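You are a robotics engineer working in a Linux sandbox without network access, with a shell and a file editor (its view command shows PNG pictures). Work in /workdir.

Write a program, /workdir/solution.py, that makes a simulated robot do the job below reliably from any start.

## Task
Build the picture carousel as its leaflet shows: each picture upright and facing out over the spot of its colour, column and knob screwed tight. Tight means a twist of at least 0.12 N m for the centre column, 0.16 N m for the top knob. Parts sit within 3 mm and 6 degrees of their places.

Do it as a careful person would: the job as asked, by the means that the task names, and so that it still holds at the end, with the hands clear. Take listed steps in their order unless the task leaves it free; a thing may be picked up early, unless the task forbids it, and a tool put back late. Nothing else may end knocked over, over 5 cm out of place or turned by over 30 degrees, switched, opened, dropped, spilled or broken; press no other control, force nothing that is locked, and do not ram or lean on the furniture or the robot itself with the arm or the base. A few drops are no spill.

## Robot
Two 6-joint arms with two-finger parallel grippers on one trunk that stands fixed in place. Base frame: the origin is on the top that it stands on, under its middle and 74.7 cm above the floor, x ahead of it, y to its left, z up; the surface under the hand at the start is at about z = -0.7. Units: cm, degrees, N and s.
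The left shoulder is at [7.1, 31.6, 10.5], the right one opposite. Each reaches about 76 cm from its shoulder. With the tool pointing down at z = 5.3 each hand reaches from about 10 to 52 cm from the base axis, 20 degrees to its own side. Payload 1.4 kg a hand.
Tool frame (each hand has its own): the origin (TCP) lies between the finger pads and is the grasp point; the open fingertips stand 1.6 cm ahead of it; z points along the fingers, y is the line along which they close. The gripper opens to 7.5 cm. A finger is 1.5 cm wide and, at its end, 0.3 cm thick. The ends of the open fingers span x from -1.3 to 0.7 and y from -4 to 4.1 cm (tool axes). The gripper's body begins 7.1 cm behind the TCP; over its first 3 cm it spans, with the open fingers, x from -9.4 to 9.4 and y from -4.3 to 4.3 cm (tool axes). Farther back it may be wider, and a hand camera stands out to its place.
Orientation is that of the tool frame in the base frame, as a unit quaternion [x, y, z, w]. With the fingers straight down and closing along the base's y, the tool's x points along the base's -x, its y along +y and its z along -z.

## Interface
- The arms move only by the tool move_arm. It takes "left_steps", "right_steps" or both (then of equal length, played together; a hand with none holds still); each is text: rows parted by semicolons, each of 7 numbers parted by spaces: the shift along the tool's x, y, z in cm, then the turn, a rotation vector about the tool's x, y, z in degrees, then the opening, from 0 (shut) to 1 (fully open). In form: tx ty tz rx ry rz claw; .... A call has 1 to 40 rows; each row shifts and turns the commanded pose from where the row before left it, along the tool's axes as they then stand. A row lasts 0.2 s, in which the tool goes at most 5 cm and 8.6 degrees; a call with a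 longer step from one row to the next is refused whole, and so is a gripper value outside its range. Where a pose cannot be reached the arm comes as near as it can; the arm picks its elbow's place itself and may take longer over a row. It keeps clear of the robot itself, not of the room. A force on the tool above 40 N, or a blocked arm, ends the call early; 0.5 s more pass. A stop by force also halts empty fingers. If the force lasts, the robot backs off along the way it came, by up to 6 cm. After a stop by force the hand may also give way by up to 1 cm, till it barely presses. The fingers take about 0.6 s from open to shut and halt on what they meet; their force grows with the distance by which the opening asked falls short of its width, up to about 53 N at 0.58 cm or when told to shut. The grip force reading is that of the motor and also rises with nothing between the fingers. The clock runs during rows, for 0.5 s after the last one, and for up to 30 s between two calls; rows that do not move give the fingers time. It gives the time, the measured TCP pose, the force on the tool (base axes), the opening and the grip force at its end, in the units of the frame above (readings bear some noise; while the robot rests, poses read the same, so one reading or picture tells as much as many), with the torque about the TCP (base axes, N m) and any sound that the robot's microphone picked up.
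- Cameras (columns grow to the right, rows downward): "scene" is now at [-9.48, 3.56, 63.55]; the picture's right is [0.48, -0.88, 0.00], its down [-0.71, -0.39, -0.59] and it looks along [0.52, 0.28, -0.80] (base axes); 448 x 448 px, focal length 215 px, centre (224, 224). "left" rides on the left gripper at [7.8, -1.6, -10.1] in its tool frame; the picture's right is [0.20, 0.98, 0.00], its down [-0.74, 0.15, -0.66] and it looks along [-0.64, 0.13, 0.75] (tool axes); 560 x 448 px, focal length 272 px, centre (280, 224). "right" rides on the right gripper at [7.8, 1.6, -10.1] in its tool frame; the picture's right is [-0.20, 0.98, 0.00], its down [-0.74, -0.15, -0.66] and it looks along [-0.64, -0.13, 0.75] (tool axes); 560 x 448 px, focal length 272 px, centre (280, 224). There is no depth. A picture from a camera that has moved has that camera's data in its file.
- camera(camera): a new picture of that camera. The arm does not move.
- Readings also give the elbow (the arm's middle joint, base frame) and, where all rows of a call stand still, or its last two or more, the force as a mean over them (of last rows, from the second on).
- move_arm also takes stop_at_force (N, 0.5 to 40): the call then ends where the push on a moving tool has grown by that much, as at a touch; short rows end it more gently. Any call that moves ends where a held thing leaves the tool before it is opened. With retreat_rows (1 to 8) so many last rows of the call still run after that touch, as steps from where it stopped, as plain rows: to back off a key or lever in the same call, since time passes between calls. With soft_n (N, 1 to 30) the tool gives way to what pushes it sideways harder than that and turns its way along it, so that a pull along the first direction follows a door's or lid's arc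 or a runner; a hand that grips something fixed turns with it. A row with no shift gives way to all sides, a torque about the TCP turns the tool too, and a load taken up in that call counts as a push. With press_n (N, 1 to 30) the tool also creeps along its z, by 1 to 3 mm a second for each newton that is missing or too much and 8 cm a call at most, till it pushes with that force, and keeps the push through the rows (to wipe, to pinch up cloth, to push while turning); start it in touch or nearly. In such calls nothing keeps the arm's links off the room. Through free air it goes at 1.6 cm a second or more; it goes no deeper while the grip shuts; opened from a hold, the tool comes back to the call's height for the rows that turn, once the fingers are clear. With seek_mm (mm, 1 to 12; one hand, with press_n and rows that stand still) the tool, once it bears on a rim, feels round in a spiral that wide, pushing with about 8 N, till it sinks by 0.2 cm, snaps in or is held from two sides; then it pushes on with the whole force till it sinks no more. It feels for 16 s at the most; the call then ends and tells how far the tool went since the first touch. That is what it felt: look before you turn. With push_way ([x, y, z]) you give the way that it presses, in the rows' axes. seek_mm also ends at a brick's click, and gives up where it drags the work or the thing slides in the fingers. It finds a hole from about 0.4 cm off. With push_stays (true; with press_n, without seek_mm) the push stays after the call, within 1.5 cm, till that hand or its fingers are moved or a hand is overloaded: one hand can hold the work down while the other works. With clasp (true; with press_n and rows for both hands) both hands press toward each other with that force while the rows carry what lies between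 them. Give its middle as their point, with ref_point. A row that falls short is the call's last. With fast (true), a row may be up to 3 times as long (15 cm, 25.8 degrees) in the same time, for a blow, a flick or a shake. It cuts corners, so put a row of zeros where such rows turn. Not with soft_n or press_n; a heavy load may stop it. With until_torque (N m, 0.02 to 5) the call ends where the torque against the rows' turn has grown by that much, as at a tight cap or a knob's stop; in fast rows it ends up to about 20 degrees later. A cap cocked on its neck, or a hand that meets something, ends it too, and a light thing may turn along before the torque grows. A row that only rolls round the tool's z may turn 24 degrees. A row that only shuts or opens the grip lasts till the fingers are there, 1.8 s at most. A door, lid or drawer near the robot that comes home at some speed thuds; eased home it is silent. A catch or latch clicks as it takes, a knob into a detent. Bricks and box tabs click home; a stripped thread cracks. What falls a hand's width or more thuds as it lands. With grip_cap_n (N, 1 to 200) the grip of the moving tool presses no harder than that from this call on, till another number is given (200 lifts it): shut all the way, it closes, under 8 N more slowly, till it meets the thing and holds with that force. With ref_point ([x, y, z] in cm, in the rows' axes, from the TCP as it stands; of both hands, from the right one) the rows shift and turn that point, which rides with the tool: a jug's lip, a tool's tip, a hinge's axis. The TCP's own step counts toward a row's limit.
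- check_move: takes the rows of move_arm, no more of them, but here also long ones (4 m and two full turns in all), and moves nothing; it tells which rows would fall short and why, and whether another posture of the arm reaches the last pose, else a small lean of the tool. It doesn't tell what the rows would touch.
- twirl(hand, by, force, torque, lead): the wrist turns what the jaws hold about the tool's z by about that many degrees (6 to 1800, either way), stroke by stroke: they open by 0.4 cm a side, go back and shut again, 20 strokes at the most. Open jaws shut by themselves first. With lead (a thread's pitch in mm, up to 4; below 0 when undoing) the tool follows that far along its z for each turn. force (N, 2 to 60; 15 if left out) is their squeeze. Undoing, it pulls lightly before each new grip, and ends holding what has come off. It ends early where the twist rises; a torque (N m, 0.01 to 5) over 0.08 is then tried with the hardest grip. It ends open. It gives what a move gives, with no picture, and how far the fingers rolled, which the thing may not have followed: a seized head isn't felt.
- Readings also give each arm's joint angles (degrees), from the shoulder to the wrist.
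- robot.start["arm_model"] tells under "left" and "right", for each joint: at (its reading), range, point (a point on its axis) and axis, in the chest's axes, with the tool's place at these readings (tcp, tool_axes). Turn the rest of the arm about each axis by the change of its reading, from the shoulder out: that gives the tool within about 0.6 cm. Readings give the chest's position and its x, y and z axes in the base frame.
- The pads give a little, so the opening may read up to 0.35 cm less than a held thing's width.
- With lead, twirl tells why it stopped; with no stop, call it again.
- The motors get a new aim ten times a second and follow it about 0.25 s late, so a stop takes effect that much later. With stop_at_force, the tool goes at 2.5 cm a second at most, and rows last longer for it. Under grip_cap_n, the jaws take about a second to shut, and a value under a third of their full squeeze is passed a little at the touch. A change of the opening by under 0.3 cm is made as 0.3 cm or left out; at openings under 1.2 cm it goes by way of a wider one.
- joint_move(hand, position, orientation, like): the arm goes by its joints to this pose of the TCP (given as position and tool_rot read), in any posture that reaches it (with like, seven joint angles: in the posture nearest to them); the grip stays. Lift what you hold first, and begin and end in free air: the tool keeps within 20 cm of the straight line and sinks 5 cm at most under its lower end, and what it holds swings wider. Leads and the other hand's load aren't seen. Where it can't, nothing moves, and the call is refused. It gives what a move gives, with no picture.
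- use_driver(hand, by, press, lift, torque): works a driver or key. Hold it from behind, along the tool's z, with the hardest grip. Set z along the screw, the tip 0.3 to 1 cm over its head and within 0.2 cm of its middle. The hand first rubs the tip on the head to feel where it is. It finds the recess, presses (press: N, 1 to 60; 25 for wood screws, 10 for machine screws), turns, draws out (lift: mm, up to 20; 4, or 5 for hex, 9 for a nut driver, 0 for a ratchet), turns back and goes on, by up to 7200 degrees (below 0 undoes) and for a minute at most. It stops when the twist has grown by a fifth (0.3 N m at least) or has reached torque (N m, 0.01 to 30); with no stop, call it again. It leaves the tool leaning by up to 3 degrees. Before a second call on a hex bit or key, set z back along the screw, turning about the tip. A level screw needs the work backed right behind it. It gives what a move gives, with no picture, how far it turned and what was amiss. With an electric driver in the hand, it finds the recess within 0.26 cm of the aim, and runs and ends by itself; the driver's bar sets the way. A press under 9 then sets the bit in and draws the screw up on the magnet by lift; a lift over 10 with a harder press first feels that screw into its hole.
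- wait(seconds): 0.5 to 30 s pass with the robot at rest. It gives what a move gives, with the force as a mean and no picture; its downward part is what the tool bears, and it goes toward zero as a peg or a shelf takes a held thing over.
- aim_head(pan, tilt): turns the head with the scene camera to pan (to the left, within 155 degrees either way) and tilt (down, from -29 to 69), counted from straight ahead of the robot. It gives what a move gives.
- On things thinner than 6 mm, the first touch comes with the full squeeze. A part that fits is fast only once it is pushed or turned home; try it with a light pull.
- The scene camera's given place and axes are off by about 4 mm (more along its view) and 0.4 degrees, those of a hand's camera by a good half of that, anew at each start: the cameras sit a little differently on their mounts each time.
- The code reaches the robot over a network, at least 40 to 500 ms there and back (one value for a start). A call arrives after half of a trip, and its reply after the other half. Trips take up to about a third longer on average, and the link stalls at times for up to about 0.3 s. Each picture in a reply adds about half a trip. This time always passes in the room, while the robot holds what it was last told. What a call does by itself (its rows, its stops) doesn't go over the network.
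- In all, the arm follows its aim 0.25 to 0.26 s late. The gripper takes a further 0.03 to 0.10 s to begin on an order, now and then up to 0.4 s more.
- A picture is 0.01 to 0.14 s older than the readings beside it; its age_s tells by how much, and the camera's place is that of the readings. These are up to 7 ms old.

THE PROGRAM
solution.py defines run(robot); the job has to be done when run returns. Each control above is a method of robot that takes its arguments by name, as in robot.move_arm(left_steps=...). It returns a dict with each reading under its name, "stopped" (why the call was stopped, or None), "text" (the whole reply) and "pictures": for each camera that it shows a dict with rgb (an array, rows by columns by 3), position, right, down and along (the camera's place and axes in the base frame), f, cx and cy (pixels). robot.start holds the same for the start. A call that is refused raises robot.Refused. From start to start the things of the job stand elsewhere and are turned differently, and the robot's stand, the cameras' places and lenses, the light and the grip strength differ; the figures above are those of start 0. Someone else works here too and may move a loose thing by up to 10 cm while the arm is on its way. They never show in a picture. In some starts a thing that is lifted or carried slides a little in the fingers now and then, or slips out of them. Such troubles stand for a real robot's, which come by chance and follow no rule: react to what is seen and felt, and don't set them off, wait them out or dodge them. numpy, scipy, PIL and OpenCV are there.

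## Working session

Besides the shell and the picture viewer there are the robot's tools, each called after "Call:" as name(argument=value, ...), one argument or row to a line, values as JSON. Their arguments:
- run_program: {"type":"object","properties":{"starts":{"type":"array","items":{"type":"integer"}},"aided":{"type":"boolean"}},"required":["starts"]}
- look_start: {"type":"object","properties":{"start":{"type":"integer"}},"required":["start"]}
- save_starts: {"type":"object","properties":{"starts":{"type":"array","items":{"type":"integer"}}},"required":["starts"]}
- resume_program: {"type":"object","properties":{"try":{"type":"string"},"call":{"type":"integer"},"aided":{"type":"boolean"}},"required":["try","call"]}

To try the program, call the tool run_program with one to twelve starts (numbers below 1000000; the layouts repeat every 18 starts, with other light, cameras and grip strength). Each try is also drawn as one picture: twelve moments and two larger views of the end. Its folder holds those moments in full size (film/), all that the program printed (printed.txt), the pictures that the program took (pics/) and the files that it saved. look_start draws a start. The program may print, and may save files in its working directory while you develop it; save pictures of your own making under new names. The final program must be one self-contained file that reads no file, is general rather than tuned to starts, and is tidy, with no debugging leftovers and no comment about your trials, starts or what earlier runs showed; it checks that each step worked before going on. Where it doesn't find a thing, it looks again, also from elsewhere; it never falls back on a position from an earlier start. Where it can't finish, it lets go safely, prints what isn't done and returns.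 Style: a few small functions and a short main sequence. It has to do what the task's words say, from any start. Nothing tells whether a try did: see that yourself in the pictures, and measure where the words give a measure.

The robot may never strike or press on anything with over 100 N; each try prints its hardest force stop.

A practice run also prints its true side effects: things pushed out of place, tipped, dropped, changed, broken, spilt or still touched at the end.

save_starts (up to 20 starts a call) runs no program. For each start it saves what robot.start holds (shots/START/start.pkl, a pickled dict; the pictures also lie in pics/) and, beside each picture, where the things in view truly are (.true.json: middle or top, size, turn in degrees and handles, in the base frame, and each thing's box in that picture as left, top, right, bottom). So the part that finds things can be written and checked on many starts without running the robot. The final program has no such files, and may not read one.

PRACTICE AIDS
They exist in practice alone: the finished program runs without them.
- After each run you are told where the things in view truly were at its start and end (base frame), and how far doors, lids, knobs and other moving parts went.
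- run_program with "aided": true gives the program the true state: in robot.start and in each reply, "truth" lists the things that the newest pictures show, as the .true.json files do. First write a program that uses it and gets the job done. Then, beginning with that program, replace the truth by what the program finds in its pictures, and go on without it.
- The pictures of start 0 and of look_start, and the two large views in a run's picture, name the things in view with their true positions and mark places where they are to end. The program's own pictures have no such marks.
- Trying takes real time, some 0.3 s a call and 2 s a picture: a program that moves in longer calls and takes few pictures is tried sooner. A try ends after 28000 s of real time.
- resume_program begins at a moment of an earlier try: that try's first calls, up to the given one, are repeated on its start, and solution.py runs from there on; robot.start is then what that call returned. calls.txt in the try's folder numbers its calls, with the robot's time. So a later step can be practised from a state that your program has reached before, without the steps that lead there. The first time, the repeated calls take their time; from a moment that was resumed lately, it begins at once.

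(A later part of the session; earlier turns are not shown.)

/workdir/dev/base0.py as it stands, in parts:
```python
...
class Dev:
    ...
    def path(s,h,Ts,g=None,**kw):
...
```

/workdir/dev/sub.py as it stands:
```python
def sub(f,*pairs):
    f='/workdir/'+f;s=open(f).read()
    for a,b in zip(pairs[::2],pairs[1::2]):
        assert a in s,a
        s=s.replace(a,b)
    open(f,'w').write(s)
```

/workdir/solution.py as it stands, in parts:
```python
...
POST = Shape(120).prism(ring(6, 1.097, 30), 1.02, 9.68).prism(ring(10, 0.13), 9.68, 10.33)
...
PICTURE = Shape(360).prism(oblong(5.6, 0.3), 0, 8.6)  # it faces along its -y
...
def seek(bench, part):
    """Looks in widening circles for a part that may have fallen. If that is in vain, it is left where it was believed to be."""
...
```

Call:
run_program(
  starts=[550,500,501,513,502,503,504,505,506,507,508,509],
  aided=true,
)

```text
start 550: the program ran to its end; ended at 361 s after 231 calls; force stops 0; side effects: none; picture: runs/053_start550/film.png
truly, at the start (base frame, cm): carousel foot middle [19.8, -3.1, 1.4], turned -66.0 degrees; nylon glide middle [45.4, -14.7, 0.9], turned 86.0 degrees; nylon glide middle [45.1, -18.3, 0.9], turned 86.0 degrees; nylon glide middle [44.9, -21.9, 0.9], turned 86.0 degrees; turntable middle [29.0, 19.2, 2.2], turned 13.0 degrees; grooved post middle [44.7, 22.1, 5.7], turned -60.0 degrees; grooved post middle [44.6, 17.3, 5.7], turned -60.0 degrees; grooved post middle [44.6, 12.5, 5.7], turned -60.0 degrees; grooved post middle [49.5, 22.0, 5.7], turned -60.0 degrees; grooved post middle [49.4, 17.2, 5.7], turned -60.0 degrees; grooved post middle [49.4, 12.4, 5.7], turned -60.0 degrees; small red picture middle [31.2, -27.0, 4.6], turned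 -90.0 degrees; small yellow picture middle [25.1, -18.2, 4.6], turned -90.0 degrees; small green picture middle [37.5, -18.3, 4.6], turned -90.0 degrees; small blue picture middle [25.0, -27.0, 4.6], turned -90.0 degrees; small orange picture middle [37.4, -27.1, 4.6], turned -90.0 degrees
truly, at the end (base frame, cm): turntable middle [19.9, -3.1, 4.5], turned -110.0 degrees; grooved post middle [44.7, 22.1, 5.7], turned -60.0 degrees; grooved post middle [44.6, 17.3, 5.7], turned -60.0 degrees; grooved post middle [44.6, 12.5, 5.7], turned -60.0 degrees; grooved post middle [49.5, 22.0, 5.7], turned -60.0 degrees; grooved post middle [49.4, 17.2, 5.7], turned -60.0 degrees; grooved post middle [49.4, 12.4, 5.7], turned -60.0 degrees; small red picture middle [31.2, -27.0, 4.6], turned -90.0 degrees; small yellow picture middle [25.1, -18.2, 4.6], turned -90.0 degrees; small green picture middle [37.5, -18.3, 4.6], turned -90.0 degrees; small blue picture middle [25.0, -27.0, 4.6], turned -90.0 degrees; small orange picture middle [37.4, -27.1, 4.6], turned -90.0 degrees; small purple picture middle [31.3, -18.2, 4.6], turned -90.0 degrees; carousel roof middle [31.8, 40.7, 0.8], turned 107.0 degrees; centre column middle [19.9, -3.1, 11.0], turned 113.0 degrees; top knob middle [44.3, -30.0, 1.3], turned -94.0 degrees

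start 500: the program ran to its end; ended at 197 s after 116 calls; force stops 0; side effects: none; picture: runs/053_start500/film.png
truly, at the start (base frame, cm): carousel foot middle [22.2, -20.5, 1.3], turned -7.0 degrees; nylon glide middle [47.1, -31.0, 0.8], turned 86.0 degrees; nylon glide middle [46.8, -34.6, 0.8], turned 86.0 degrees; nylon glide middle [46.5, -38.2, 0.8], turned 86.0 degrees; turntable middle [22.1, -0.3, 2.1], turned -90.0 degrees; grooved post middle [42.0, 6.1, 5.6], turned -55.0 degrees; grooved post middle [42.3, 1.4, 5.6], turned -55.0 degrees; grooved post middle [42.7, -3.4, 5.6], turned -55.0 degrees; grooved post middle [46.7, 6.5, 5.6], turned -55.0 degrees; grooved post middle [47.1, 1.7, 5.6], turned -55.0 degrees; grooved post middle [47.5, -3.0, 5.6], turned -55.0 degrees; small red picture middle [32.9, -44.0, 4.5], turned -85.0 degrees; small yellow picture middle [26.0, -35.7, 4.5], turned -85.0 degrees; small green picture middle [38.3, -34.7, 4.5], turned -85.0 degrees; small orange picture middle [39.0, -43.5, 4.5], turned -85.0 degrees; small purple picture middle [32.1, -35.2, 4.5], turned -85.0 degrees
truly, at the end (base frame, cm): carousel foot middle [22.2, -20.5, 1.3], turned -7.0 degrees; turntable middle [22.1, -0.3, 2.1], turned -90.0 degrees; grooved post middle [42.0, 6.1, 5.6], turned -55.0 degrees; grooved post middle [42.3, 1.4, 5.6], turned -55.0 degrees; grooved post middle [42.7, -3.4, 5.6], turned -55.0 degrees; grooved post middle [46.7, 6.5, 5.6], turned -55.0 degrees; grooved post middle [47.1, 1.7, 5.6], turned -55.0 degrees; grooved post middle [47.5, -3.0, 5.6], turned -55.0 degrees; small red picture middle [32.9, -44.0, 4.5], turned -85.0 degrees; small yellow picture middle [26.0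, -35.7, 4.5], turned -85.0 degrees; small green picture middle [38.3, -34.7, 4.5], turned -85.0 degrees; small blue picture middle [26.7, -44.5, 4.5], turned -85.0 degrees; small orange picture middle [39.0, -43.5, 4.5], turned -85.0 degrees; small purple picture middle [32.1, -35.2, 4.5], turned -85.0 degrees; carousel roof middle [21.2, 20.1, 0.7], turned -96.0 degrees; centre column middle [43.1, 18.7, 5.0], turned -56.0 degrees

start 501: the program ran to its end; ended at 219 s after 118 calls; force stops 0; side effects: none; picture: runs/053_start501/film.png
truly, at the start (base frame, cm): carousel foot middle [16.0, 11.7, 1.3], turned -99.0 degrees; turntable middle [25.6, 30.6, 2.1], turned -98.0 degrees; grooved post middle [39.3, 34.5, 5.6], turned -62.0 degrees; grooved post middle [39.1, 29.7, 5.6], turned -62.0 degrees; grooved post middle [39.0, 24.9, 5.6], turned -62.0 degrees; grooved post middle [44.1, 34.4, 5.6], turned -62.0 degrees; grooved post middle [43.9, 29.6, 5.6], turned -62.0 degrees; grooved post middle [43.8, 24.8, 5.6], turned -62.0 degrees; small red picture middle [24.5, -14.2, 4.6], turned -92.0 degrees; small yellow picture middle [18.6, -5.2, 4.6], turned -92.0 degrees; small green picture middle [31.0, -5.6, 4.6], turned -92.0 degrees; small blue picture middle [18.3, -14.0, 4.6], turned -92.0 degrees; small orange picture middle [30.7, -14.4, 4.6], turned -92.0 degrees; small purple picture middle [24.8, -5.4, 4.6], turned -92.0 degrees; carousel roof middle [12.3, 52.9, 0.8], turned -114.0 degrees; brass collar middle [40.2, -9.6, 0.7], turned 90.0 degrees
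truly, at the end (base frame, cm): carousel foot middle [16.0, 11.7, 1.3], turned -99.0 degrees; turntable middle [25.6, 30.6, 2.1], turned -98.0 degrees; grooved post middle [39.3, 34.5, 5.6], turned -62.0 degrees; grooved post middle [39.1, 29.7, 5.6], turned -62.0 degrees; grooved post middle [39.0, 24.9, 5.6], turned -62.0 degrees; grooved post middle [44.1, 34.4, 5.6], turned -62.0 degrees; grooved post middle [43.9, 29.6, 5.6], turned -62.0 degrees; grooved post middle [43.8, 24.8, 5.6], turned -62.0 degrees; small red picture middle [24.5, -14.2, 4.6], turned -92.0 degrees; small yellow picture middle [18.6, -5.2, 4.6], turned -92.0 degrees; small green picture middle [31.0, -5.6, 4.6], turned -92.0 degrees; small blue picture middle [18.3, -14.0, 4.6], turned -92.0 degrees; small orange picture middle [30.7, -14.4, 4.6], turned -92.0 degrees; small purple picture middle [24.8, -5.4, 4.6], turned -92.0 degrees; carousel roof middle [12.3, 52.9, 0.8], turned -114.0 degrees; centre column middle [39.6, 48.5, 5.0], turned -122.0 degrees

start 513: the program ran to its end; ended at 211 s after 120 calls; force stops 0; side effects: none; picture: runs/053_start513/film.png
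truly, at the start (base frame, cm): carousel foot middle [42.9, 20.9, 0.5], turned 44.0 degrees; nylon glide middle [37.5, -2.1, 0.0], turned 44.0 degrees; turntable middle [30.2, 35.9, 1.3], turned 148.0 degrees; grooved post middle [65.6, 33.9, 4.8], turned -99.0 degrees; grooved post middle [62.5, 30.2, 4.8], turned -99.0 degrees; grooved post middle [59.5, 26.5, 4.8], turned -99.0 degrees; grooved post middle [69.3, 30.8, 4.8], turned -99.0 degrees; grooved post middle [66.2, 27.1, 4.8], turned -99.0 degrees; grooved post middle [63.2, 23.4, 4.8], turned -99.0 degrees; small red picture middle [24.2, 4.2, 3.8], turned -129.0 degrees; small yellow picture middle [25.0, 14.9, 3.8], turned -129.0 degrees; small green picture middle [34.6, 7.0, 3.8], turned -129.0 degrees; small blue picture middle [19.5, 8.1, 3.8], turned -129.0 degrees; small orange picture middle [29.0, 0.2, 3.8], turned -129.0 degrees; small purple picture middle [29.8, 11.0, 3.8], turned -129.0 degrees; carousel roof middle [59.5, 65.0, 0.0], turned 50.0 degrees
truly, at the end (base frame, cm): carousel foot middle [42.9, 20.9, 0.5], turned 44.0 degrees; turntable middle [30.2, 35.9, 1.3], turned 148.0 degrees; grooved post middle [65.6, 33.9, 4.8], turned -99.0 degrees; grooved post middle [62.5, 30.2, 4.8], turned -99.0 degrees; grooved post middle [59.5, 26.5, 4.8], turned -99.0 degrees; grooved post middle [69.3, 30.8, 4.8], turned -99.0 degrees; grooved post middle [66.2, 27.1, 4.8], turned -99.0 degrees; grooved post middle [63.2, 23.4, 4.8], turned -99.0 degrees; small red picture middle [24.2, 4.2, 3.8], turned -129.0 degrees; small yellow picture middle [25.0, 14.9, 3.8], turned -129.0 degrees; small green picture middle [34.6, 7.0, 3.8], turned -129.0 degrees; small blue picture middle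 [19.5, 8.1, 3.8], turned -129.0 degrees; small orange picture middle [29.0, 0.2, 3.8], turned -129.0 degrees; small purple picture middle [29.8, 11.0, 3.8], turned -129.0 degrees; carousel roof middle [59.5, 65.0, 0.0], turned 50.0 degrees; brass collar middle [34.8, -4.7, -0.1], turned 44.0 degrees

start 502: the program ran to its end; ended at 169 s after 114 calls; force stops 0; side effects: none; picture: runs/053_start502/film.png
truly, at the start (base frame, cm): carousel foot middle [26.0, -6.4, 1.2], turned 144.0 degrees; nylon glide middle [42.6, -14.1, 0.6], turned 105.0 degrees; nylon glide middle [43.5, -17.6, 0.6], turned 105.0 degrees; nylon glide middle [44.4, -21.1, 0.6], turned 105.0 degrees; turntable middle [16.8, 14.5, 1.9], turned 32.0 degrees; grooved post middle [39.2, 22.5, 5.5], turned -54.0 degrees; grooved post middle [39.7, 17.8, 5.5], turned -54.0 degrees; grooved post middle [40.2, 13.0, 5.5], turned -54.0 degrees; grooved post middle [44.0, 23.0, 5.5], turned -54.0 degrees; grooved post middle [44.5, 18.3, 5.5], turned -54.0 degrees; grooved post middle [45.0, 13.5, 5.5], turned -54.0 degrees; small red picture middle [31.2, -27.7, 4.4], turned -84.0 degrees; small yellow picture middle [24.1, -19.6, 4.4], turned -84.0 degrees; small green picture middle [36.5, -18.3, 4.4], turned -84.0 degrees; small blue picture middle [25.0, -28.4, 4.4], turned -84.0 degrees; small orange picture middle [37.3, -27.1, 4.4], turned -84.0 degrees
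truly, at the end (base frame, cm): carousel foot middle [26.0, -6.4, 1.2], turned 144.0 degrees; turntable middle [16.8, 14.5, 1.9], turned 32.0 degrees; grooved post middle [39.2, 22.5, 5.5], turned -54.0 degrees; grooved post middle [39.7, 17.8, 5.5], turned -54.0 degrees; grooved post middle [40.2, 13.0, 5.5], turned -54.0 degrees; grooved post middle [44.0, 23.0, 5.5], turned -54.0 degrees; grooved post middle [44.5, 18.3, 5.5], turned -54.0 degrees; grooved post middle [45.0, 13.5, 5.5], turned -54.0 degrees; small red picture middle [31.2, -27.7, 4.4], turned -84.0 degrees; small yellow picture middle [24.1, -19.6, 4.4], turned -84.0 degrees; small green picture middle [36.5, -18.3, 4.4], turned -84.0 degrees; small blue picture middle [25.0, -28.4, 4.4], turned -84.0 degrees; small orange picture middle [37.3, -27.1, 4.4], turned -84.0 degrees; small purple picture middle [30.3, -19.0, 4.4], turned -84.0 degrees; carousel roof middle [22.4, 38.7, 0.6], turned -133.0 degrees; brass collar middle [45.3, -24.8, 0.5], turned 105.0 degrees

start 503: the program ran to its end; ended at 189 s after 107 calls; force stops 0; side effects: none; picture: runs/053_start503/film.png
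truly, at the start (base frame, cm): carousel foot middle [33.2, -4.3, 1.3], turned 5.0 degrees; nylon glide middle [44.6, -18.6, 0.8], turned 91.0 degrees; nylon glide middle [44.7, -22.2, 0.8], turned 91.0 degrees; nylon glide middle [44.7, -25.8, 0.8], turned 91.0 degrees; turntable middle [14.8, 14.6, 2.1], turned -8.0 degrees; grooved post middle [44.0, 21.0, 5.6], turned -61.0 degrees; grooved post middle [43.9, 16.2, 5.6], turned -61.0 degrees; grooved post middle [43.9, 11.4, 5.6], turned -61.0 degrees; grooved post middle [48.8, 21.0, 5.6], turned -61.0 degrees; grooved post middle [48.7, 16.2, 5.6], turned -61.0 degrees; grooved post middle [48.7, 11.4, 5.6], turned -61.0 degrees; small red picture middle [30.1, -28.0, 4.6], turned -91.0 degrees; small yellow picture middle [24.1, -19.1, 4.6], turned -91.0 degrees; small green picture middle [36.5, -19.2, 4.6], turned -91.0 degrees; small blue picture middle [24.0, -27.9, 4.6], turned -91.0 degrees; small orange picture middle [36.3, -28.0, 4.6], turned -91.0 degrees
truly, at the end (base frame, cm): carousel foot middle [33.2, -4.3, 1.3], turned 5.0 degrees; turntable middle [14.8, 14.6, 2.1], turned -8.0 degrees; grooved post middle [44.0, 21.0, 5.6], turned -61.0 degrees; grooved post middle [43.9, 16.2, 5.6], turned -61.0 degrees; grooved post middle [43.9, 11.4, 5.6], turned -61.0 degrees; grooved post middle [48.8, 21.0, 5.6], turned -61.0 degrees; grooved post middle [48.7, 16.2, 5.6], turned -61.0 degrees; grooved post middle [48.7, 11.4, 5.6], turned -61.0 degrees; small red picture middle [30.1, -28.0, 4.6], turned -91.0 degrees; small yellow picture middle [24.1, -19.1, 4.6], turned -91.0 degrees; small green picture middle [36.5, -19.2, 4.6], turned -91.0 degrees; small blue picture middle [24.0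, -27.9, 4.6], turned -91.0 degrees; small orange picture middle [36.3, -28.0, 4.6], turned -91.0 degrees; small purple picture middle [30.3, -19.2, 4.6], turned -91.0 degrees; carousel roof middle [24.4, 34.7, 0.8], turned 84.0 degrees; centre column middle [35.9, 32.3, 5.0], turned -123.0 degrees

start 504: the program ran to its end; ended at 167 s after 104 calls; force stops 0; side effects: none; picture: runs/053_start504/film.png
truly, at the start (base frame, cm): carousel foot middle [24.4, 12.1, 0.8], turned 128.0 degrees; turntable middle [25.5, 34.0, 1.6], turned -18.0 degrees; grooved post middle [46.2, 37.8, 5.1], turned -63.0 degrees; grooved post middle [46.0, 33.0, 5.1], turned -63.0 degrees; grooved post middle [45.7, 28.2, 5.1], turned -63.0 degrees; grooved post middle [51.0, 37.5, 5.1], turned -63.0 degrees; grooved post middle [50.8, 32.7, 5.1], turned -63.0 degrees; grooved post middle [50.5, 27.9, 5.1], turned -63.0 degrees; small red picture middle [30.3, -10.6, 4.1], turned -93.0 degrees; small yellow picture middle [24.6, -1.4, 4.1], turned -93.0 degrees; small green picture middle [37.0, -2.2, 4.1], turned -93.0 degrees; small blue picture middle [24.1, -10.2, 4.1], turned -93.0 degrees; small orange picture middle [36.5, -10.9, 4.1], turned -93.0 degrees; small purple picture middle [30.8, -1.8, 4.1], turned -93.0 degrees; carousel roof middle [23.9, 55.6, 0.3], turned -70.0 degrees; centre column middle [49.7, 43.0, 4.5], turned -86.0 degrees
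truly, at the end (base frame, cm): carousel foot middle [24.4, 12.1, 0.8], turned 128.0 degrees; turntable middle [25.5, 34.0, 1.6], turned -18.0 degrees; grooved post middle [46.2, 37.8, 5.1], turned -63.0 degrees; grooved post middle [46.0, 33.0, 5.1], turned -63.0 degrees; grooved post middle [45.7, 28.2, 5.1], turned -63.0 degrees; grooved post middle [51.0, 37.5, 5.1], turned -63.0 degrees; grooved post middle [50.8, 32.7, 5.1], turned -63.0 degrees; grooved post middle [50.5, 27.9, 5.1], turned -63.0 degrees; small red picture middle [30.3, -10.6, 4.1], turned -93.0 degrees; small yellow picture middle [24.6, -1.4, 4.1], turned -93.0 degrees; small green picture middle [37.0, -2.2, 4.1], turned -93.0 degrees; small blue picture middle [24.1, -10.2, 4.1], turned -93.0 degrees; small orange picture middle [36.5, -10.9, 4.1], turned -93.0 degrees; small purple picture middle [30.8, -1.8, 4.1], turned -93.0 degrees; carousel roof middle [23.9, 55.6, 0.3], turned -70.0 degrees; centre column middle [49.7, 42.9, 4.5], turned -86.0 degrees

start 505: the program ran to its end; ended at 176 s after 109 calls; force stops 0; side effects: none; picture: runs/053_start505/film.png
truly, at the start (base frame, cm): carousel foot middle [35.1, 10.1, 0.6], turned -65.0 degrees; nylon glide middle [44.6, -7.9, 0.1], turned 85.0 degrees; nylon glide middle [44.3, -11.5, 0.1], turned 85.0 degrees; turntable middle [30.6, 32.6, 1.4], turned -10.0 degrees; grooved post middle [47.9, 31.2, 4.9], turned -66.0 degrees; grooved post middle [47.3, 26.5, 4.9], turned -66.0 degrees; grooved post middle [46.8, 21.7, 4.9], turned -66.0 degrees; grooved post middle [52.6, 30.7, 4.9], turned -66.0 degrees; grooved post middle [52.1, 25.9, 4.9], turned -66.0 degrees; grooved post middle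 [51.6, 21.2, 4.9], turned -66.0 degrees; small red picture middle [29.3, -16.2, 3.8], turned -96.0 degrees; small yellow picture middle [24.2, -6.7, 3.8], turned -96.0 degrees; small green picture middle [36.5, -8.1, 3.8], turned -96.0 degrees; small blue picture middle [23.2, -15.5, 3.8], turned -96.0 degrees; small orange picture middle [35.5, -16.9, 3.8], turned -96.0 degrees; small purple picture middle [30.3, -7.4, 3.8], turned -96.0 degrees
truly, at the end (base frame, cm): carousel foot middle [35.1, 10.1, 0.6], turned -65.0 degrees; turntable middle [30.6, 32.6, 1.4], turned -10.0 degrees; grooved post middle [47.9, 31.2, 4.9], turned -66.0 degrees; grooved post middle [47.3, 26.5, 4.9], turned -66.0 degrees; grooved post middle [46.8, 21.7, 4.9], turned -66.0 degrees; grooved post middle [52.6, 30.7, 4.9], turned -66.0 degrees; grooved post middle [52.1, 25.9, 4.9], turned -66.0 degrees; grooved post middle [51.6, 21.2, 4.9], turned -66.0 degrees; small red picture middle [29.3, -16.2, 3.8], turned -96.0 degrees; small yellow picture middle [24.2, -6.7, 3.8], turned -96.0 degrees; small green picture middle [36.5, -8.1, 3.8], turned -96.0 degrees; small blue picture middle [23.2, -15.5, 3.8], turned -96.0 degrees; small orange picture middle [35.5, -16.9, 3.8], turned -96.0 degrees; small purple picture middle [30.3, -7.4, 3.8], turned -96.0 degrees; carousel roof middle [33.7, 52.8, 0.0], turned -18.0 degrees; centre column middle [51.8, 39.8, 4.3], turned -103.0 degrees

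start 506: the program ran to its end; ended at 154 s after 87 calls; force stops 0; side effects: none; picture: runs/053_start506/film.png
truly, at the start (base frame, cm): carousel foot middle [23.8, 17.2, 1.4], turned -122.0 degrees; turntable middle [24.8, 35.8, 2.2], turned -89.0 degrees; grooved post middle [38.7, 40.8, 5.7], turned -63.0 degrees; grooved post middle [38.5, 36.0, 5.7], turned -63.0 degrees; grooved post middle [38.2, 31.3, 5.7], turned -63.0 degrees; grooved post middle [43.5, 40.6, 5.7], turned -63.0 degrees; grooved post middle [43.3, 35.8, 5.7], turned -63.0 degrees; grooved post middle [43.0, 31.0, 5.7], turned -63.0 degrees; small red picture middle [22.8, -7.5, 4.7], turned -93.0 degrees; small yellow picture middle [17.1, 1.6, 4.7], turned -93.0 degrees; small green picture middle [29.5, 0.9, 4.7], turned -93.0 degrees; small blue picture middle [16.6, -7.1, 4.7], turned -93.0 degrees; small orange picture middle [29.0, -7.9, 4.7], turned -93.0 degrees; small purple picture middle [23.3, 1.3, 4.7], turned -93.0 degrees; carousel roof middle [27.8, 59.2, 0.9], turned -3.0 degrees; brass collar middle [39.0, -7.1, 0.8], turned 88.0 degrees
truly, at the end (base frame, cm): carousel foot middle [23.8, 17.2, 1.4], turned -122.0 degrees; turntable middle [24.8, 35.8, 2.2], turned -89.0 degrees; grooved post middle [38.7, 40.8, 5.7], turned -63.0 degrees; grooved post middle [38.5, 36.0, 5.7], turned -63.0 degrees; grooved post middle [38.2, 31.3, 5.7], turned -63.0 degrees; grooved post middle [43.5, 40.6, 5.7], turned -63.0 degrees; grooved post middle [43.3, 35.8, 5.7], turned -63.0 degrees; grooved post middle [43.0, 31.0, 5.7], turned -63.0 degrees; small red picture middle [22.8, -7.5, 4.7], turned -93.0 degrees; small yellow picture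 middle [17.1, 1.6, 4.7], turned -93.0 degrees; small green picture middle [29.5, 0.9, 4.7], turned -93.0 degrees; small blue picture middle [16.6, -7.1, 4.7], turned -93.0 degrees; small orange picture middle [29.0, -7.9, 4.7], turned -93.0 degrees; small purple picture middle [23.3, 1.3, 4.7], turned -93.0 degrees; carousel roof middle [27.8, 59.2, 0.9], turned -3.0 degrees; brass collar middle [39.0, -7.1, 0.8], turned 88.0 degrees

start 507: the program ran to its end; ended at 264 s after 122 calls; force stops 0; side effects: none; picture: runs/053_start507/film.png
truly, at the start (base frame, cm): carousel foot middle [18.8, 9.0, 0.6], turned -30.0 degrees; nylon glide middle [43.5, -7.7, 0.1], turned 83.0 degrees; turntable middle [30.2, 31.3, 1.4], turned -95.0 degrees; grooved post middle [43.3, 35.8, 4.9], turned -61.0 degrees; grooved post middle [43.2, 31.0, 4.9], turned -61.0 degrees; grooved post middle [43.0, 26.2, 4.9], turned -61.0 degrees; grooved post middle [48.1, 35.7, 4.9], turned -61.0 degrees; grooved post middle [48.0, 30.9, 4.9], turned -61.0 degrees; grooved post middle [47.8, 26.1, 4.9], turned -61.0 degrees; small red picture middle [29.0, -13.1, 3.9], turned -91.0 degrees; small yellow picture middle [23.0, -4.2, 3.9], turned -91.0 degrees; small green picture middle [35.4, -4.4, 3.9], turned -91.0 degrees; small blue picture middle [22.8, -12.9, 3.9], turned -91.0 degrees; small orange picture middle [35.2, -13.2, 3.9], turned -91.0 degrees; small purple picture middle [29.2, -4.3, 3.9], turned -91.0 degrees; carousel roof middle [28.3, 53.7, 0.1], turned 168.0 degrees
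truly, at the end (base frame, cm): carousel foot middle [18.8, 9.0, 0.6], turned -30.0 degrees; turntable middle [30.2, 31.3, 1.4], turned -95.0 degrees; grooved post middle [43.3, 35.8, 4.9], turned -61.0 degrees; grooved post middle [43.2, 31.0, 4.9], turned -61.0 degrees; grooved post middle [43.0, 26.2, 4.9], turned -61.0 degrees; grooved post middle [48.1, 35.7, 4.9], turned -61.0 degrees; grooved post middle [48.0, 30.9, 4.9], turned -61.0 degrees; grooved post middle [47.8, 26.1, 4.9], turned -61.0 degrees; small red picture middle [29.0, -13.1, 3.9], turned -91.0 degrees; small yellow picture middle [23.0, -4.2, 3.9], turned -91.0 degrees; small green picture middle [35.4, -4.4, 3.9], turned -91.0 degrees; small blue picture middle [22.8, -12.9, 3.9], turned -91.0 degrees; small orange picture middle [35.2, -13.2, 3.9], turned -91.0 degrees; small purple picture middle [29.2, -4.3, 3.9], turned -91.0 degrees; carousel roof middle [28.3, 53.7, 0.1], turned 168.0 degrees; brass collar middle [43.0, -11.5, 0.0], turned 83.0 degrees

start 508: the program ran to its end; ended at 167 s after 95 calls; force stops 0; side effects: pc post is still touched; picture: runs/053_start508/film.png
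truly, at the start (base frame, cm): carousel foot middle [27.7, 29.6, 1.5], turned 92.0 degrees; turntable middle [19.8, 51.2, 2.2], turned -16.0 degrees; grooved post middle [44.3, 55.8, 5.8], turned -63.0 degrees; grooved post middle [44.1, 51.0, 5.8], turned -63.0 degrees; grooved post middle [43.8, 46.2, 5.8], turned -63.0 degrees; grooved post middle [49.1, 55.5, 5.8], turned -63.0 degrees; grooved post middle [48.9, 50.7, 5.8], turned -63.0 degrees; grooved post middle [48.6, 45.9, 5.8], turned -63.0 degrees; small red picture middle [28.6, 7.4, 4.7], turned -93.0 degrees; small yellow picture middle [22.9, 16.5, 4.7], turned -93.0 degrees; small green picture middle [35.2, 15.8, 4.7], turned -93.0 degrees; small blue picture middle [22.4, 7.7, 4.7], turned -93.0 degrees; small orange picture middle [34.8, 7.0, 4.7], turned -93.0 degrees; small purple picture middle [29.1, 16.1, 4.7], turned -93.0 degrees; carousel roof middle [14.7, 73.6, 0.9], turned -101.0 degrees; centre column middle [51.4, 61.1, 5.2], turned -95.0 degrees
truly, at the end (base frame, cm): carousel foot middle [27.7, 29.6, 1.5], turned 92.0 degrees; nylon glide middle [42.2, 25.3, 0.9], turned 93.0 degrees; turntable middle [19.8, 51.2, 2.2], turned -16.0 degrees; grooved post middle [48.7, 55.6, 4.0], turned -81.0 degrees; grooved post middle [44.1, 51.0, 5.8], turned -63.0 degrees; grooved post middle [28.7, 55.2, 2.0], turned -54.0 degrees; grooved post middle [54.7, 55.2, 1.9], turned -100.0 degrees; grooved post middle [48.9, 50.7, 5.8], turned -63.0 degrees; grooved post middle [48.6, 45.9, 9.5], turned -63.0 degrees; small red picture middle [28.6, 7.4, 4.7], turned -93.0 degrees; small yellow picture middle [22.9, 16.5, 4.7], turned -93.0 degrees; small green picture middle [35.2,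 15.8, 4.7], turned -93.0 degrees; small blue picture middle [22.4, 7.7, 4.7], turned -93.0 degrees; small orange picture middle [34.8, 7.0, 4.7], turned -93.0 degrees; small purple picture middle [29.1, 16.1, 4.7], turned -93.0 degrees; carousel roof middle [14.7, 73.6, 0.9], turned -101.0 degrees

start 509: the program ran to its end; ended at 265 s after 131 calls; force stops 0; side effects: none; picture: runs/053_start509/film.png
truly, at the start (base frame, cm): carousel foot middle [25.9, -0.1, 1.0], turned 10.0 degrees; nylon glide middle [41.8, -9.7, 0.5], turned 98.0 degrees; nylon glide middle [42.3, -13.2, 0.5], turned 98.0 degrees; turntable middle [22.0, 24.7, 1.8], turned 19.0 degrees; grooved post middle [40.1, 27.0, 5.3], turned -59.0 degrees; grooved post middle [40.1, 22.2, 5.3], turned -59.0 degrees; grooved post middle [40.2, 17.4, 5.3], turned -59.0 degrees; grooved post middle [44.9, 27.0, 5.3], turned -59.0 degrees; grooved post middle [44.9, 22.2, 5.3], turned -59.0 degrees; grooved post middle [45.0, 17.4, 5.3], turned -59.0 degrees; small red picture middle [27.7, -22.4, 4.3], turned -89.0 degrees; small yellow picture middle [21.4, -13.7, 4.3], turned -89.0 degrees; small green picture middle [33.8, -13.5, 4.3], turned -89.0 degrees; small blue picture middle [21.5, -22.5, 4.3], turned -89.0 degrees; small orange picture middle [33.9, -22.3, 4.3], turned -89.0 degrees; small purple picture middle [27.6, -13.6, 4.3], turned -89.0 degrees
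truly, at the end (base frame, cm): carousel foot middle [25.9, -0.1, 1.0], turned 10.0 degrees; nylon glide middle [42.3, -13.2, 0.5], turned 98.0 degrees; turntable middle [22.0, 24.7, 1.8], turned 19.0 degrees; grooved post middle [40.1, 27.0, 5.3], turned -59.0 degrees; grooved post middle [40.1, 22.2, 5.3], turned -59.0 degrees; grooved post middle [40.2, 17.4, 5.3], turned -59.0 degrees; grooved post middle [44.9, 27.0, 5.3], turned -59.0 degrees; grooved post middle [44.9, 22.2, 5.3], turned -59.0 degrees; grooved post middle [45.0, 17.4, 5.3], turned -59.0 degrees; small red picture middle [27.7, -22.4, 4.3], turned -89.0 degrees; small yellow picture middle [21.4, -13.7, 4.3], turned -89.0 degrees; small green picture middle [33.5, -13.6, 4.3], turned -89.0 degrees; small blue picture middle [35.5, -14.5, 3.5], turned -89.0 degrees; small orange picture middle [33.9, -22.3, 4.3], turned -89.0 degrees; small purple picture middle [27.6, -13.6, 4.3], turned -89.0 degrees; carousel roof middle [34.5, 49.0, 0.5], turned 75.0 degrees
```

```bash
cd /workdir; cp dev/final_051.py solution.py; for d in runs/053_*; do echo "$d: $(grep -oE 'MODE.*|Trying again.*|Giving.*|SEEK.{0,32}|[A-Za-z]*Error.*|The .*|MOVED [a-z ]*\([^)]*\) [-0-9]* tilt [0-9]*' $d/out.txt | cut -c1-90 | tr '\n' '|')"; done
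```

```text
runs/053_start500: MODE 1|Trying again, since the column has slipped.|Trying again, since the column has slipped.|The carousel is built.|
runs/053_start501: MODE 1|Trying again, since the column has slipped.|Trying again, since the column has slipped.|The carousel is built.|
runs/053_start502: MODE 1|Trying again, since the column has slipped.|Trying again, since the column has slipped.|The carousel is built.|
runs/053_start503: MODE 2|Trying again, since test.|SEEK True (36.55 32.28 -.29)|Trying again, since test.|SEEK True (36.65 32.27 -.31)|The carousel is built.|
runs/053_start504: MODE 2|Trying again, since test.|SEEK True (49.51 42.71 -.06)|Trying again, since test.|SEEK True (49.41 43.02 -.06)|The carousel is built.|
runs/053_start505: MODE 2|Trying again, since test.|SEEK True (51.67 40.04 .20)|Trying again, since test.|SEEK True (51.73 40.08 .43)|The carousel is built.|
runs/053_start506: MODE 3|Trying again, since test.|SEEK True (37.76 51.88 -.13)|The carousel is built.|
runs/053_start507: MODE 3|Trying again, since test.|SEEK False (46.31 44.24 .00)Giving u|
runs/053_start508: MODE 4|Trying again, since test.|SEEK True (41.93 56.33 2.15)|Trying again, since the post is not where it was.|The carousel is built.|AttributeError: 'NoneType' object has no attribute 'shape'|
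runs/053_start509: MODE 5|Trying again, since test.|SEEK True (38.28 -11.47 .50)|Trying again, since the left hand could not be lined up.|Trying again, since the picture is not where it was.|Trying again, since the picture is not where it was.|Giving up, since the picture is not where it was. Not done: column, posts, pictures, roof,|
runs/053_start513: MODE 1|Trying again, since the column has slipped.|Trying again, since the column has slipped.|The carousel is built.|
runs/053_start550: MODE 0|MOVED turntable (.1 -.1 -.1) -4 tilt 0|MOVED turntable (.0 .0 .0) -82 tilt 0|The column is tight: the twist rose by 0.23 N m.|The carousel is built.|
```

```bash
cd /workdir; tail -n 22 runs/053_start508/out.txt | cut -c1-170; sed -n '/^def recover/,/^def confirm/p' src/h_job.py
```

```text
  #14 column 0.76 (-1.6 -.0 -.4 -.2 .3 -1.2)
TAKE post t=71.7 call=38 left pitch 10 [-25, 31, 71, 67, 88, 7]
  #15 post rack 0.67 , post 0.66  m4.0 m1.4 m1.9 m1.5 m1.7
  #16 post rack 0.66 , post 0.66  m0.7
  #17 post rack 0.69 , post 0.63  pad 8.65 (.02 -.07) gap 1.87
   ! move_arm heard: thudTrying again, since test.

  #18 picture rack 0.66 (-.2 -.0 .3 .0 .0 .1), turntable 0.60 (.0 -.2 .3 -.1 .0 .2), roof 0.69 (.0 .2 -.2 .0 -.0 -.3), post rack 0.71 (.2 .2 -.3 -.0 .0 -.2), foot 0.61 (.
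SEEK True (41.93 56.33 2.15)
TAKE post t=115.2 call=65 left pitch 20 [-40, 33, 63, 69, 72, -47]
  #21 post 0.67 (-.0 -1.8 -.7 -1.3 -.4 1.4) m8.3 m1.8 m0.8
  #22 post 0.67 (.1 -.3 -.6 .3 .1 .5) m1.0
  #23 post 0.63  pad 8.53 (-.28 .15) gap 0.0Trying again, since the post is not where it was.

  #24 picture rack 0.65 (-.1 -.0 .2 .0 -.0 .0), turntable 0.61 (-.0 -.2 .3 -.1 .0 -.2), roof 0.69 (.1 .2 -.2 .0 -.0 -.1), post rack 0.53 (-.4 -.3 .4 -.1 -.1 1.0), foot 0.
TAKE post t=143.3 call=80 left pitch 15 [-37, 38, 56, 73, 76, -43]
  #25 post 0.79 (-8.5 -7.0 -.8 .5 .4 -19.2) m76.4 m10.4 m0.1
  #26 post 0.62 (.0 -.2 -.5 .2 .2 -.9) m0.9
  #27 post 0.60 (-.0 -.3 -.6 .3 .2 -.2) pad 8.77 (-.38 .24) gap 1.82
  #28 post 0.66 (.2 -.2 -.2 -.1 -1.2 .1)The carousel is built.
AttributeError: 'NoneType' object has no attribute 'shape'

def recover(bench, missing):
    """Draws the hands back, and looks where everything is now."""
    dropped = [part for arm in bench.arms if (part := withdraw(arm))]
    missing = dropped[0] if dropped else missing
    for arm in sorted(bench.arms, key=lambda arm: bool(arm.held)):
        if arm.held and needs_new_grasp(arm):
            put_back(bench, arm)
        bench.park(arm)
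    view = bench.overview()
    for part in bench.looks:
        if not part.parent and part is not bench.column:
            track(view, part)
    if dropped and not missing.parent:
        if not seek(bench, missing):
            raise Lost(f"the {missing.name} has fallen over or out of sight")
    elif missing and may_have_fallen(missing):
        seek(bench, missing)
    elif missing in bench.looks and not locate(bench, missing) and missing.pose()[2, 3] < 1:
        find(bench, missing)
    if may_have_fallen(bench.turntable):  # it may have pushed the foot, and will hide it again
        locate(bench, bench.foot)


def confirm(bench, part):
```

```bash
cd /workdir; python3 - <<'E'
import sys; sys.path.insert(0,'dev')
from sub import sub
sub('src/h_job.py','''        if not seek(bench, missing):
''','''        if missing.shape in (POST, PICTURE) or not seek(bench, missing):  # posts and pictures cannot stand by themselves
''')
E
cat src/[a-z]_*.py > solution.py; python3 -c "import solution"; diff dev/final_051.py solution.py; cp solution.py dev/final_054.py
```

```text
29a30,33
> class Lost(Exception):
>     """A part has fallen and cannot be picked up, so that trying again is of no use."""
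> 
> 
936c940
<     """Looks in widening circles for a part that may have fallen. If that is in vain, it is left where it was believed to be."""
---
>     """Looks in widening circles for a part that may have fallen. Tells whether it is found upright."""
945c949
<                 return
---
>                 return True
947a952
>     return False
1140a1146,1147
>         if norm((part.pose() - planned)[:2, 3]) > 1.5 and np.isinf(crowding(bench, arm, arm.solve(part.pose() @ grasp), part)):
>             raise Trouble(f"there is no room for the hand where the {part.name} is now")
1143,1144c1150,1151
<     arm.opening = FULL_GAP * 0.75
<     bench.travel(arm, lifted(arm, arm.solve(part.pose() @ grasp), overlap(part) + 3))
---
>     arm.opening, planned = FULL_GAP * 0.75, part.pose()
>     bench.travel(arm, lifted(arm, arm.solve(planned @ grasp), overlap(part) + 3))
1323,1324c1330,1331
<     for arm in bench.arms:
<         missing = withdraw(arm) or missing
---
>     dropped = [part for arm in bench.arms if (part := withdraw(arm))]
>     missing = dropped[0] if dropped else missing
1333c1340,1343
<     if missing and may_have_fallen(missing):
---
>     if dropped and not missing.parent:
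>         if missing.shape in (POST, PICTURE) or not seek(bench, missing):  # posts and pictures cannot stand by themselves
>             raise Lost(f"the {missing.name} has fallen over or out of sight")
>     elif missing and may_have_fallen(missing):
1379a1390,1403
> def take(bench, arm, part, grasp, rise):
>     """Grips the part and lifts it. A column that slides in the fingers is set down again, before it falls over."""
>     reach(bench, arm, part, grasp)
>     place, in_hand = part.pose(), inv(arm.pose()) @ part.pose()
>     hold(arm, part)
>     arm.move(straight(arm, shift(0, 0, rise)), 0.4)
>     track(bench.look(arm), part)
>     if part.shape is COLUMN and height_over(part, arm.pose() @ in_hand) < -0.6:
>         arm.move(straight(arm, shift(0, 0, -0.15) @ place @ inv(part.pose())), 0.2)
>         part.put(*part.origin[:2], standing(0.4, 3))
>         let_go(arm, part)
>         raise Trouble(f"the {part.name} has slipped")
> 
> 
1385,1389c1409
<         rise = depth + 1 if part.parent is base else 2
<         reach(bench, arm, part, grasp)
<         hold(arm, part)
<         arm.move(straight(arm, shift(0, 0, rise)), 0.4)
<         track(bench.look(arm), part)
---
>         take(bench, arm, part, grasp, depth + 1 if part.parent is base else 2)
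1772c1792
<     except Trouble as trouble:
---
>     except (Trouble, Lost) as trouble:
```

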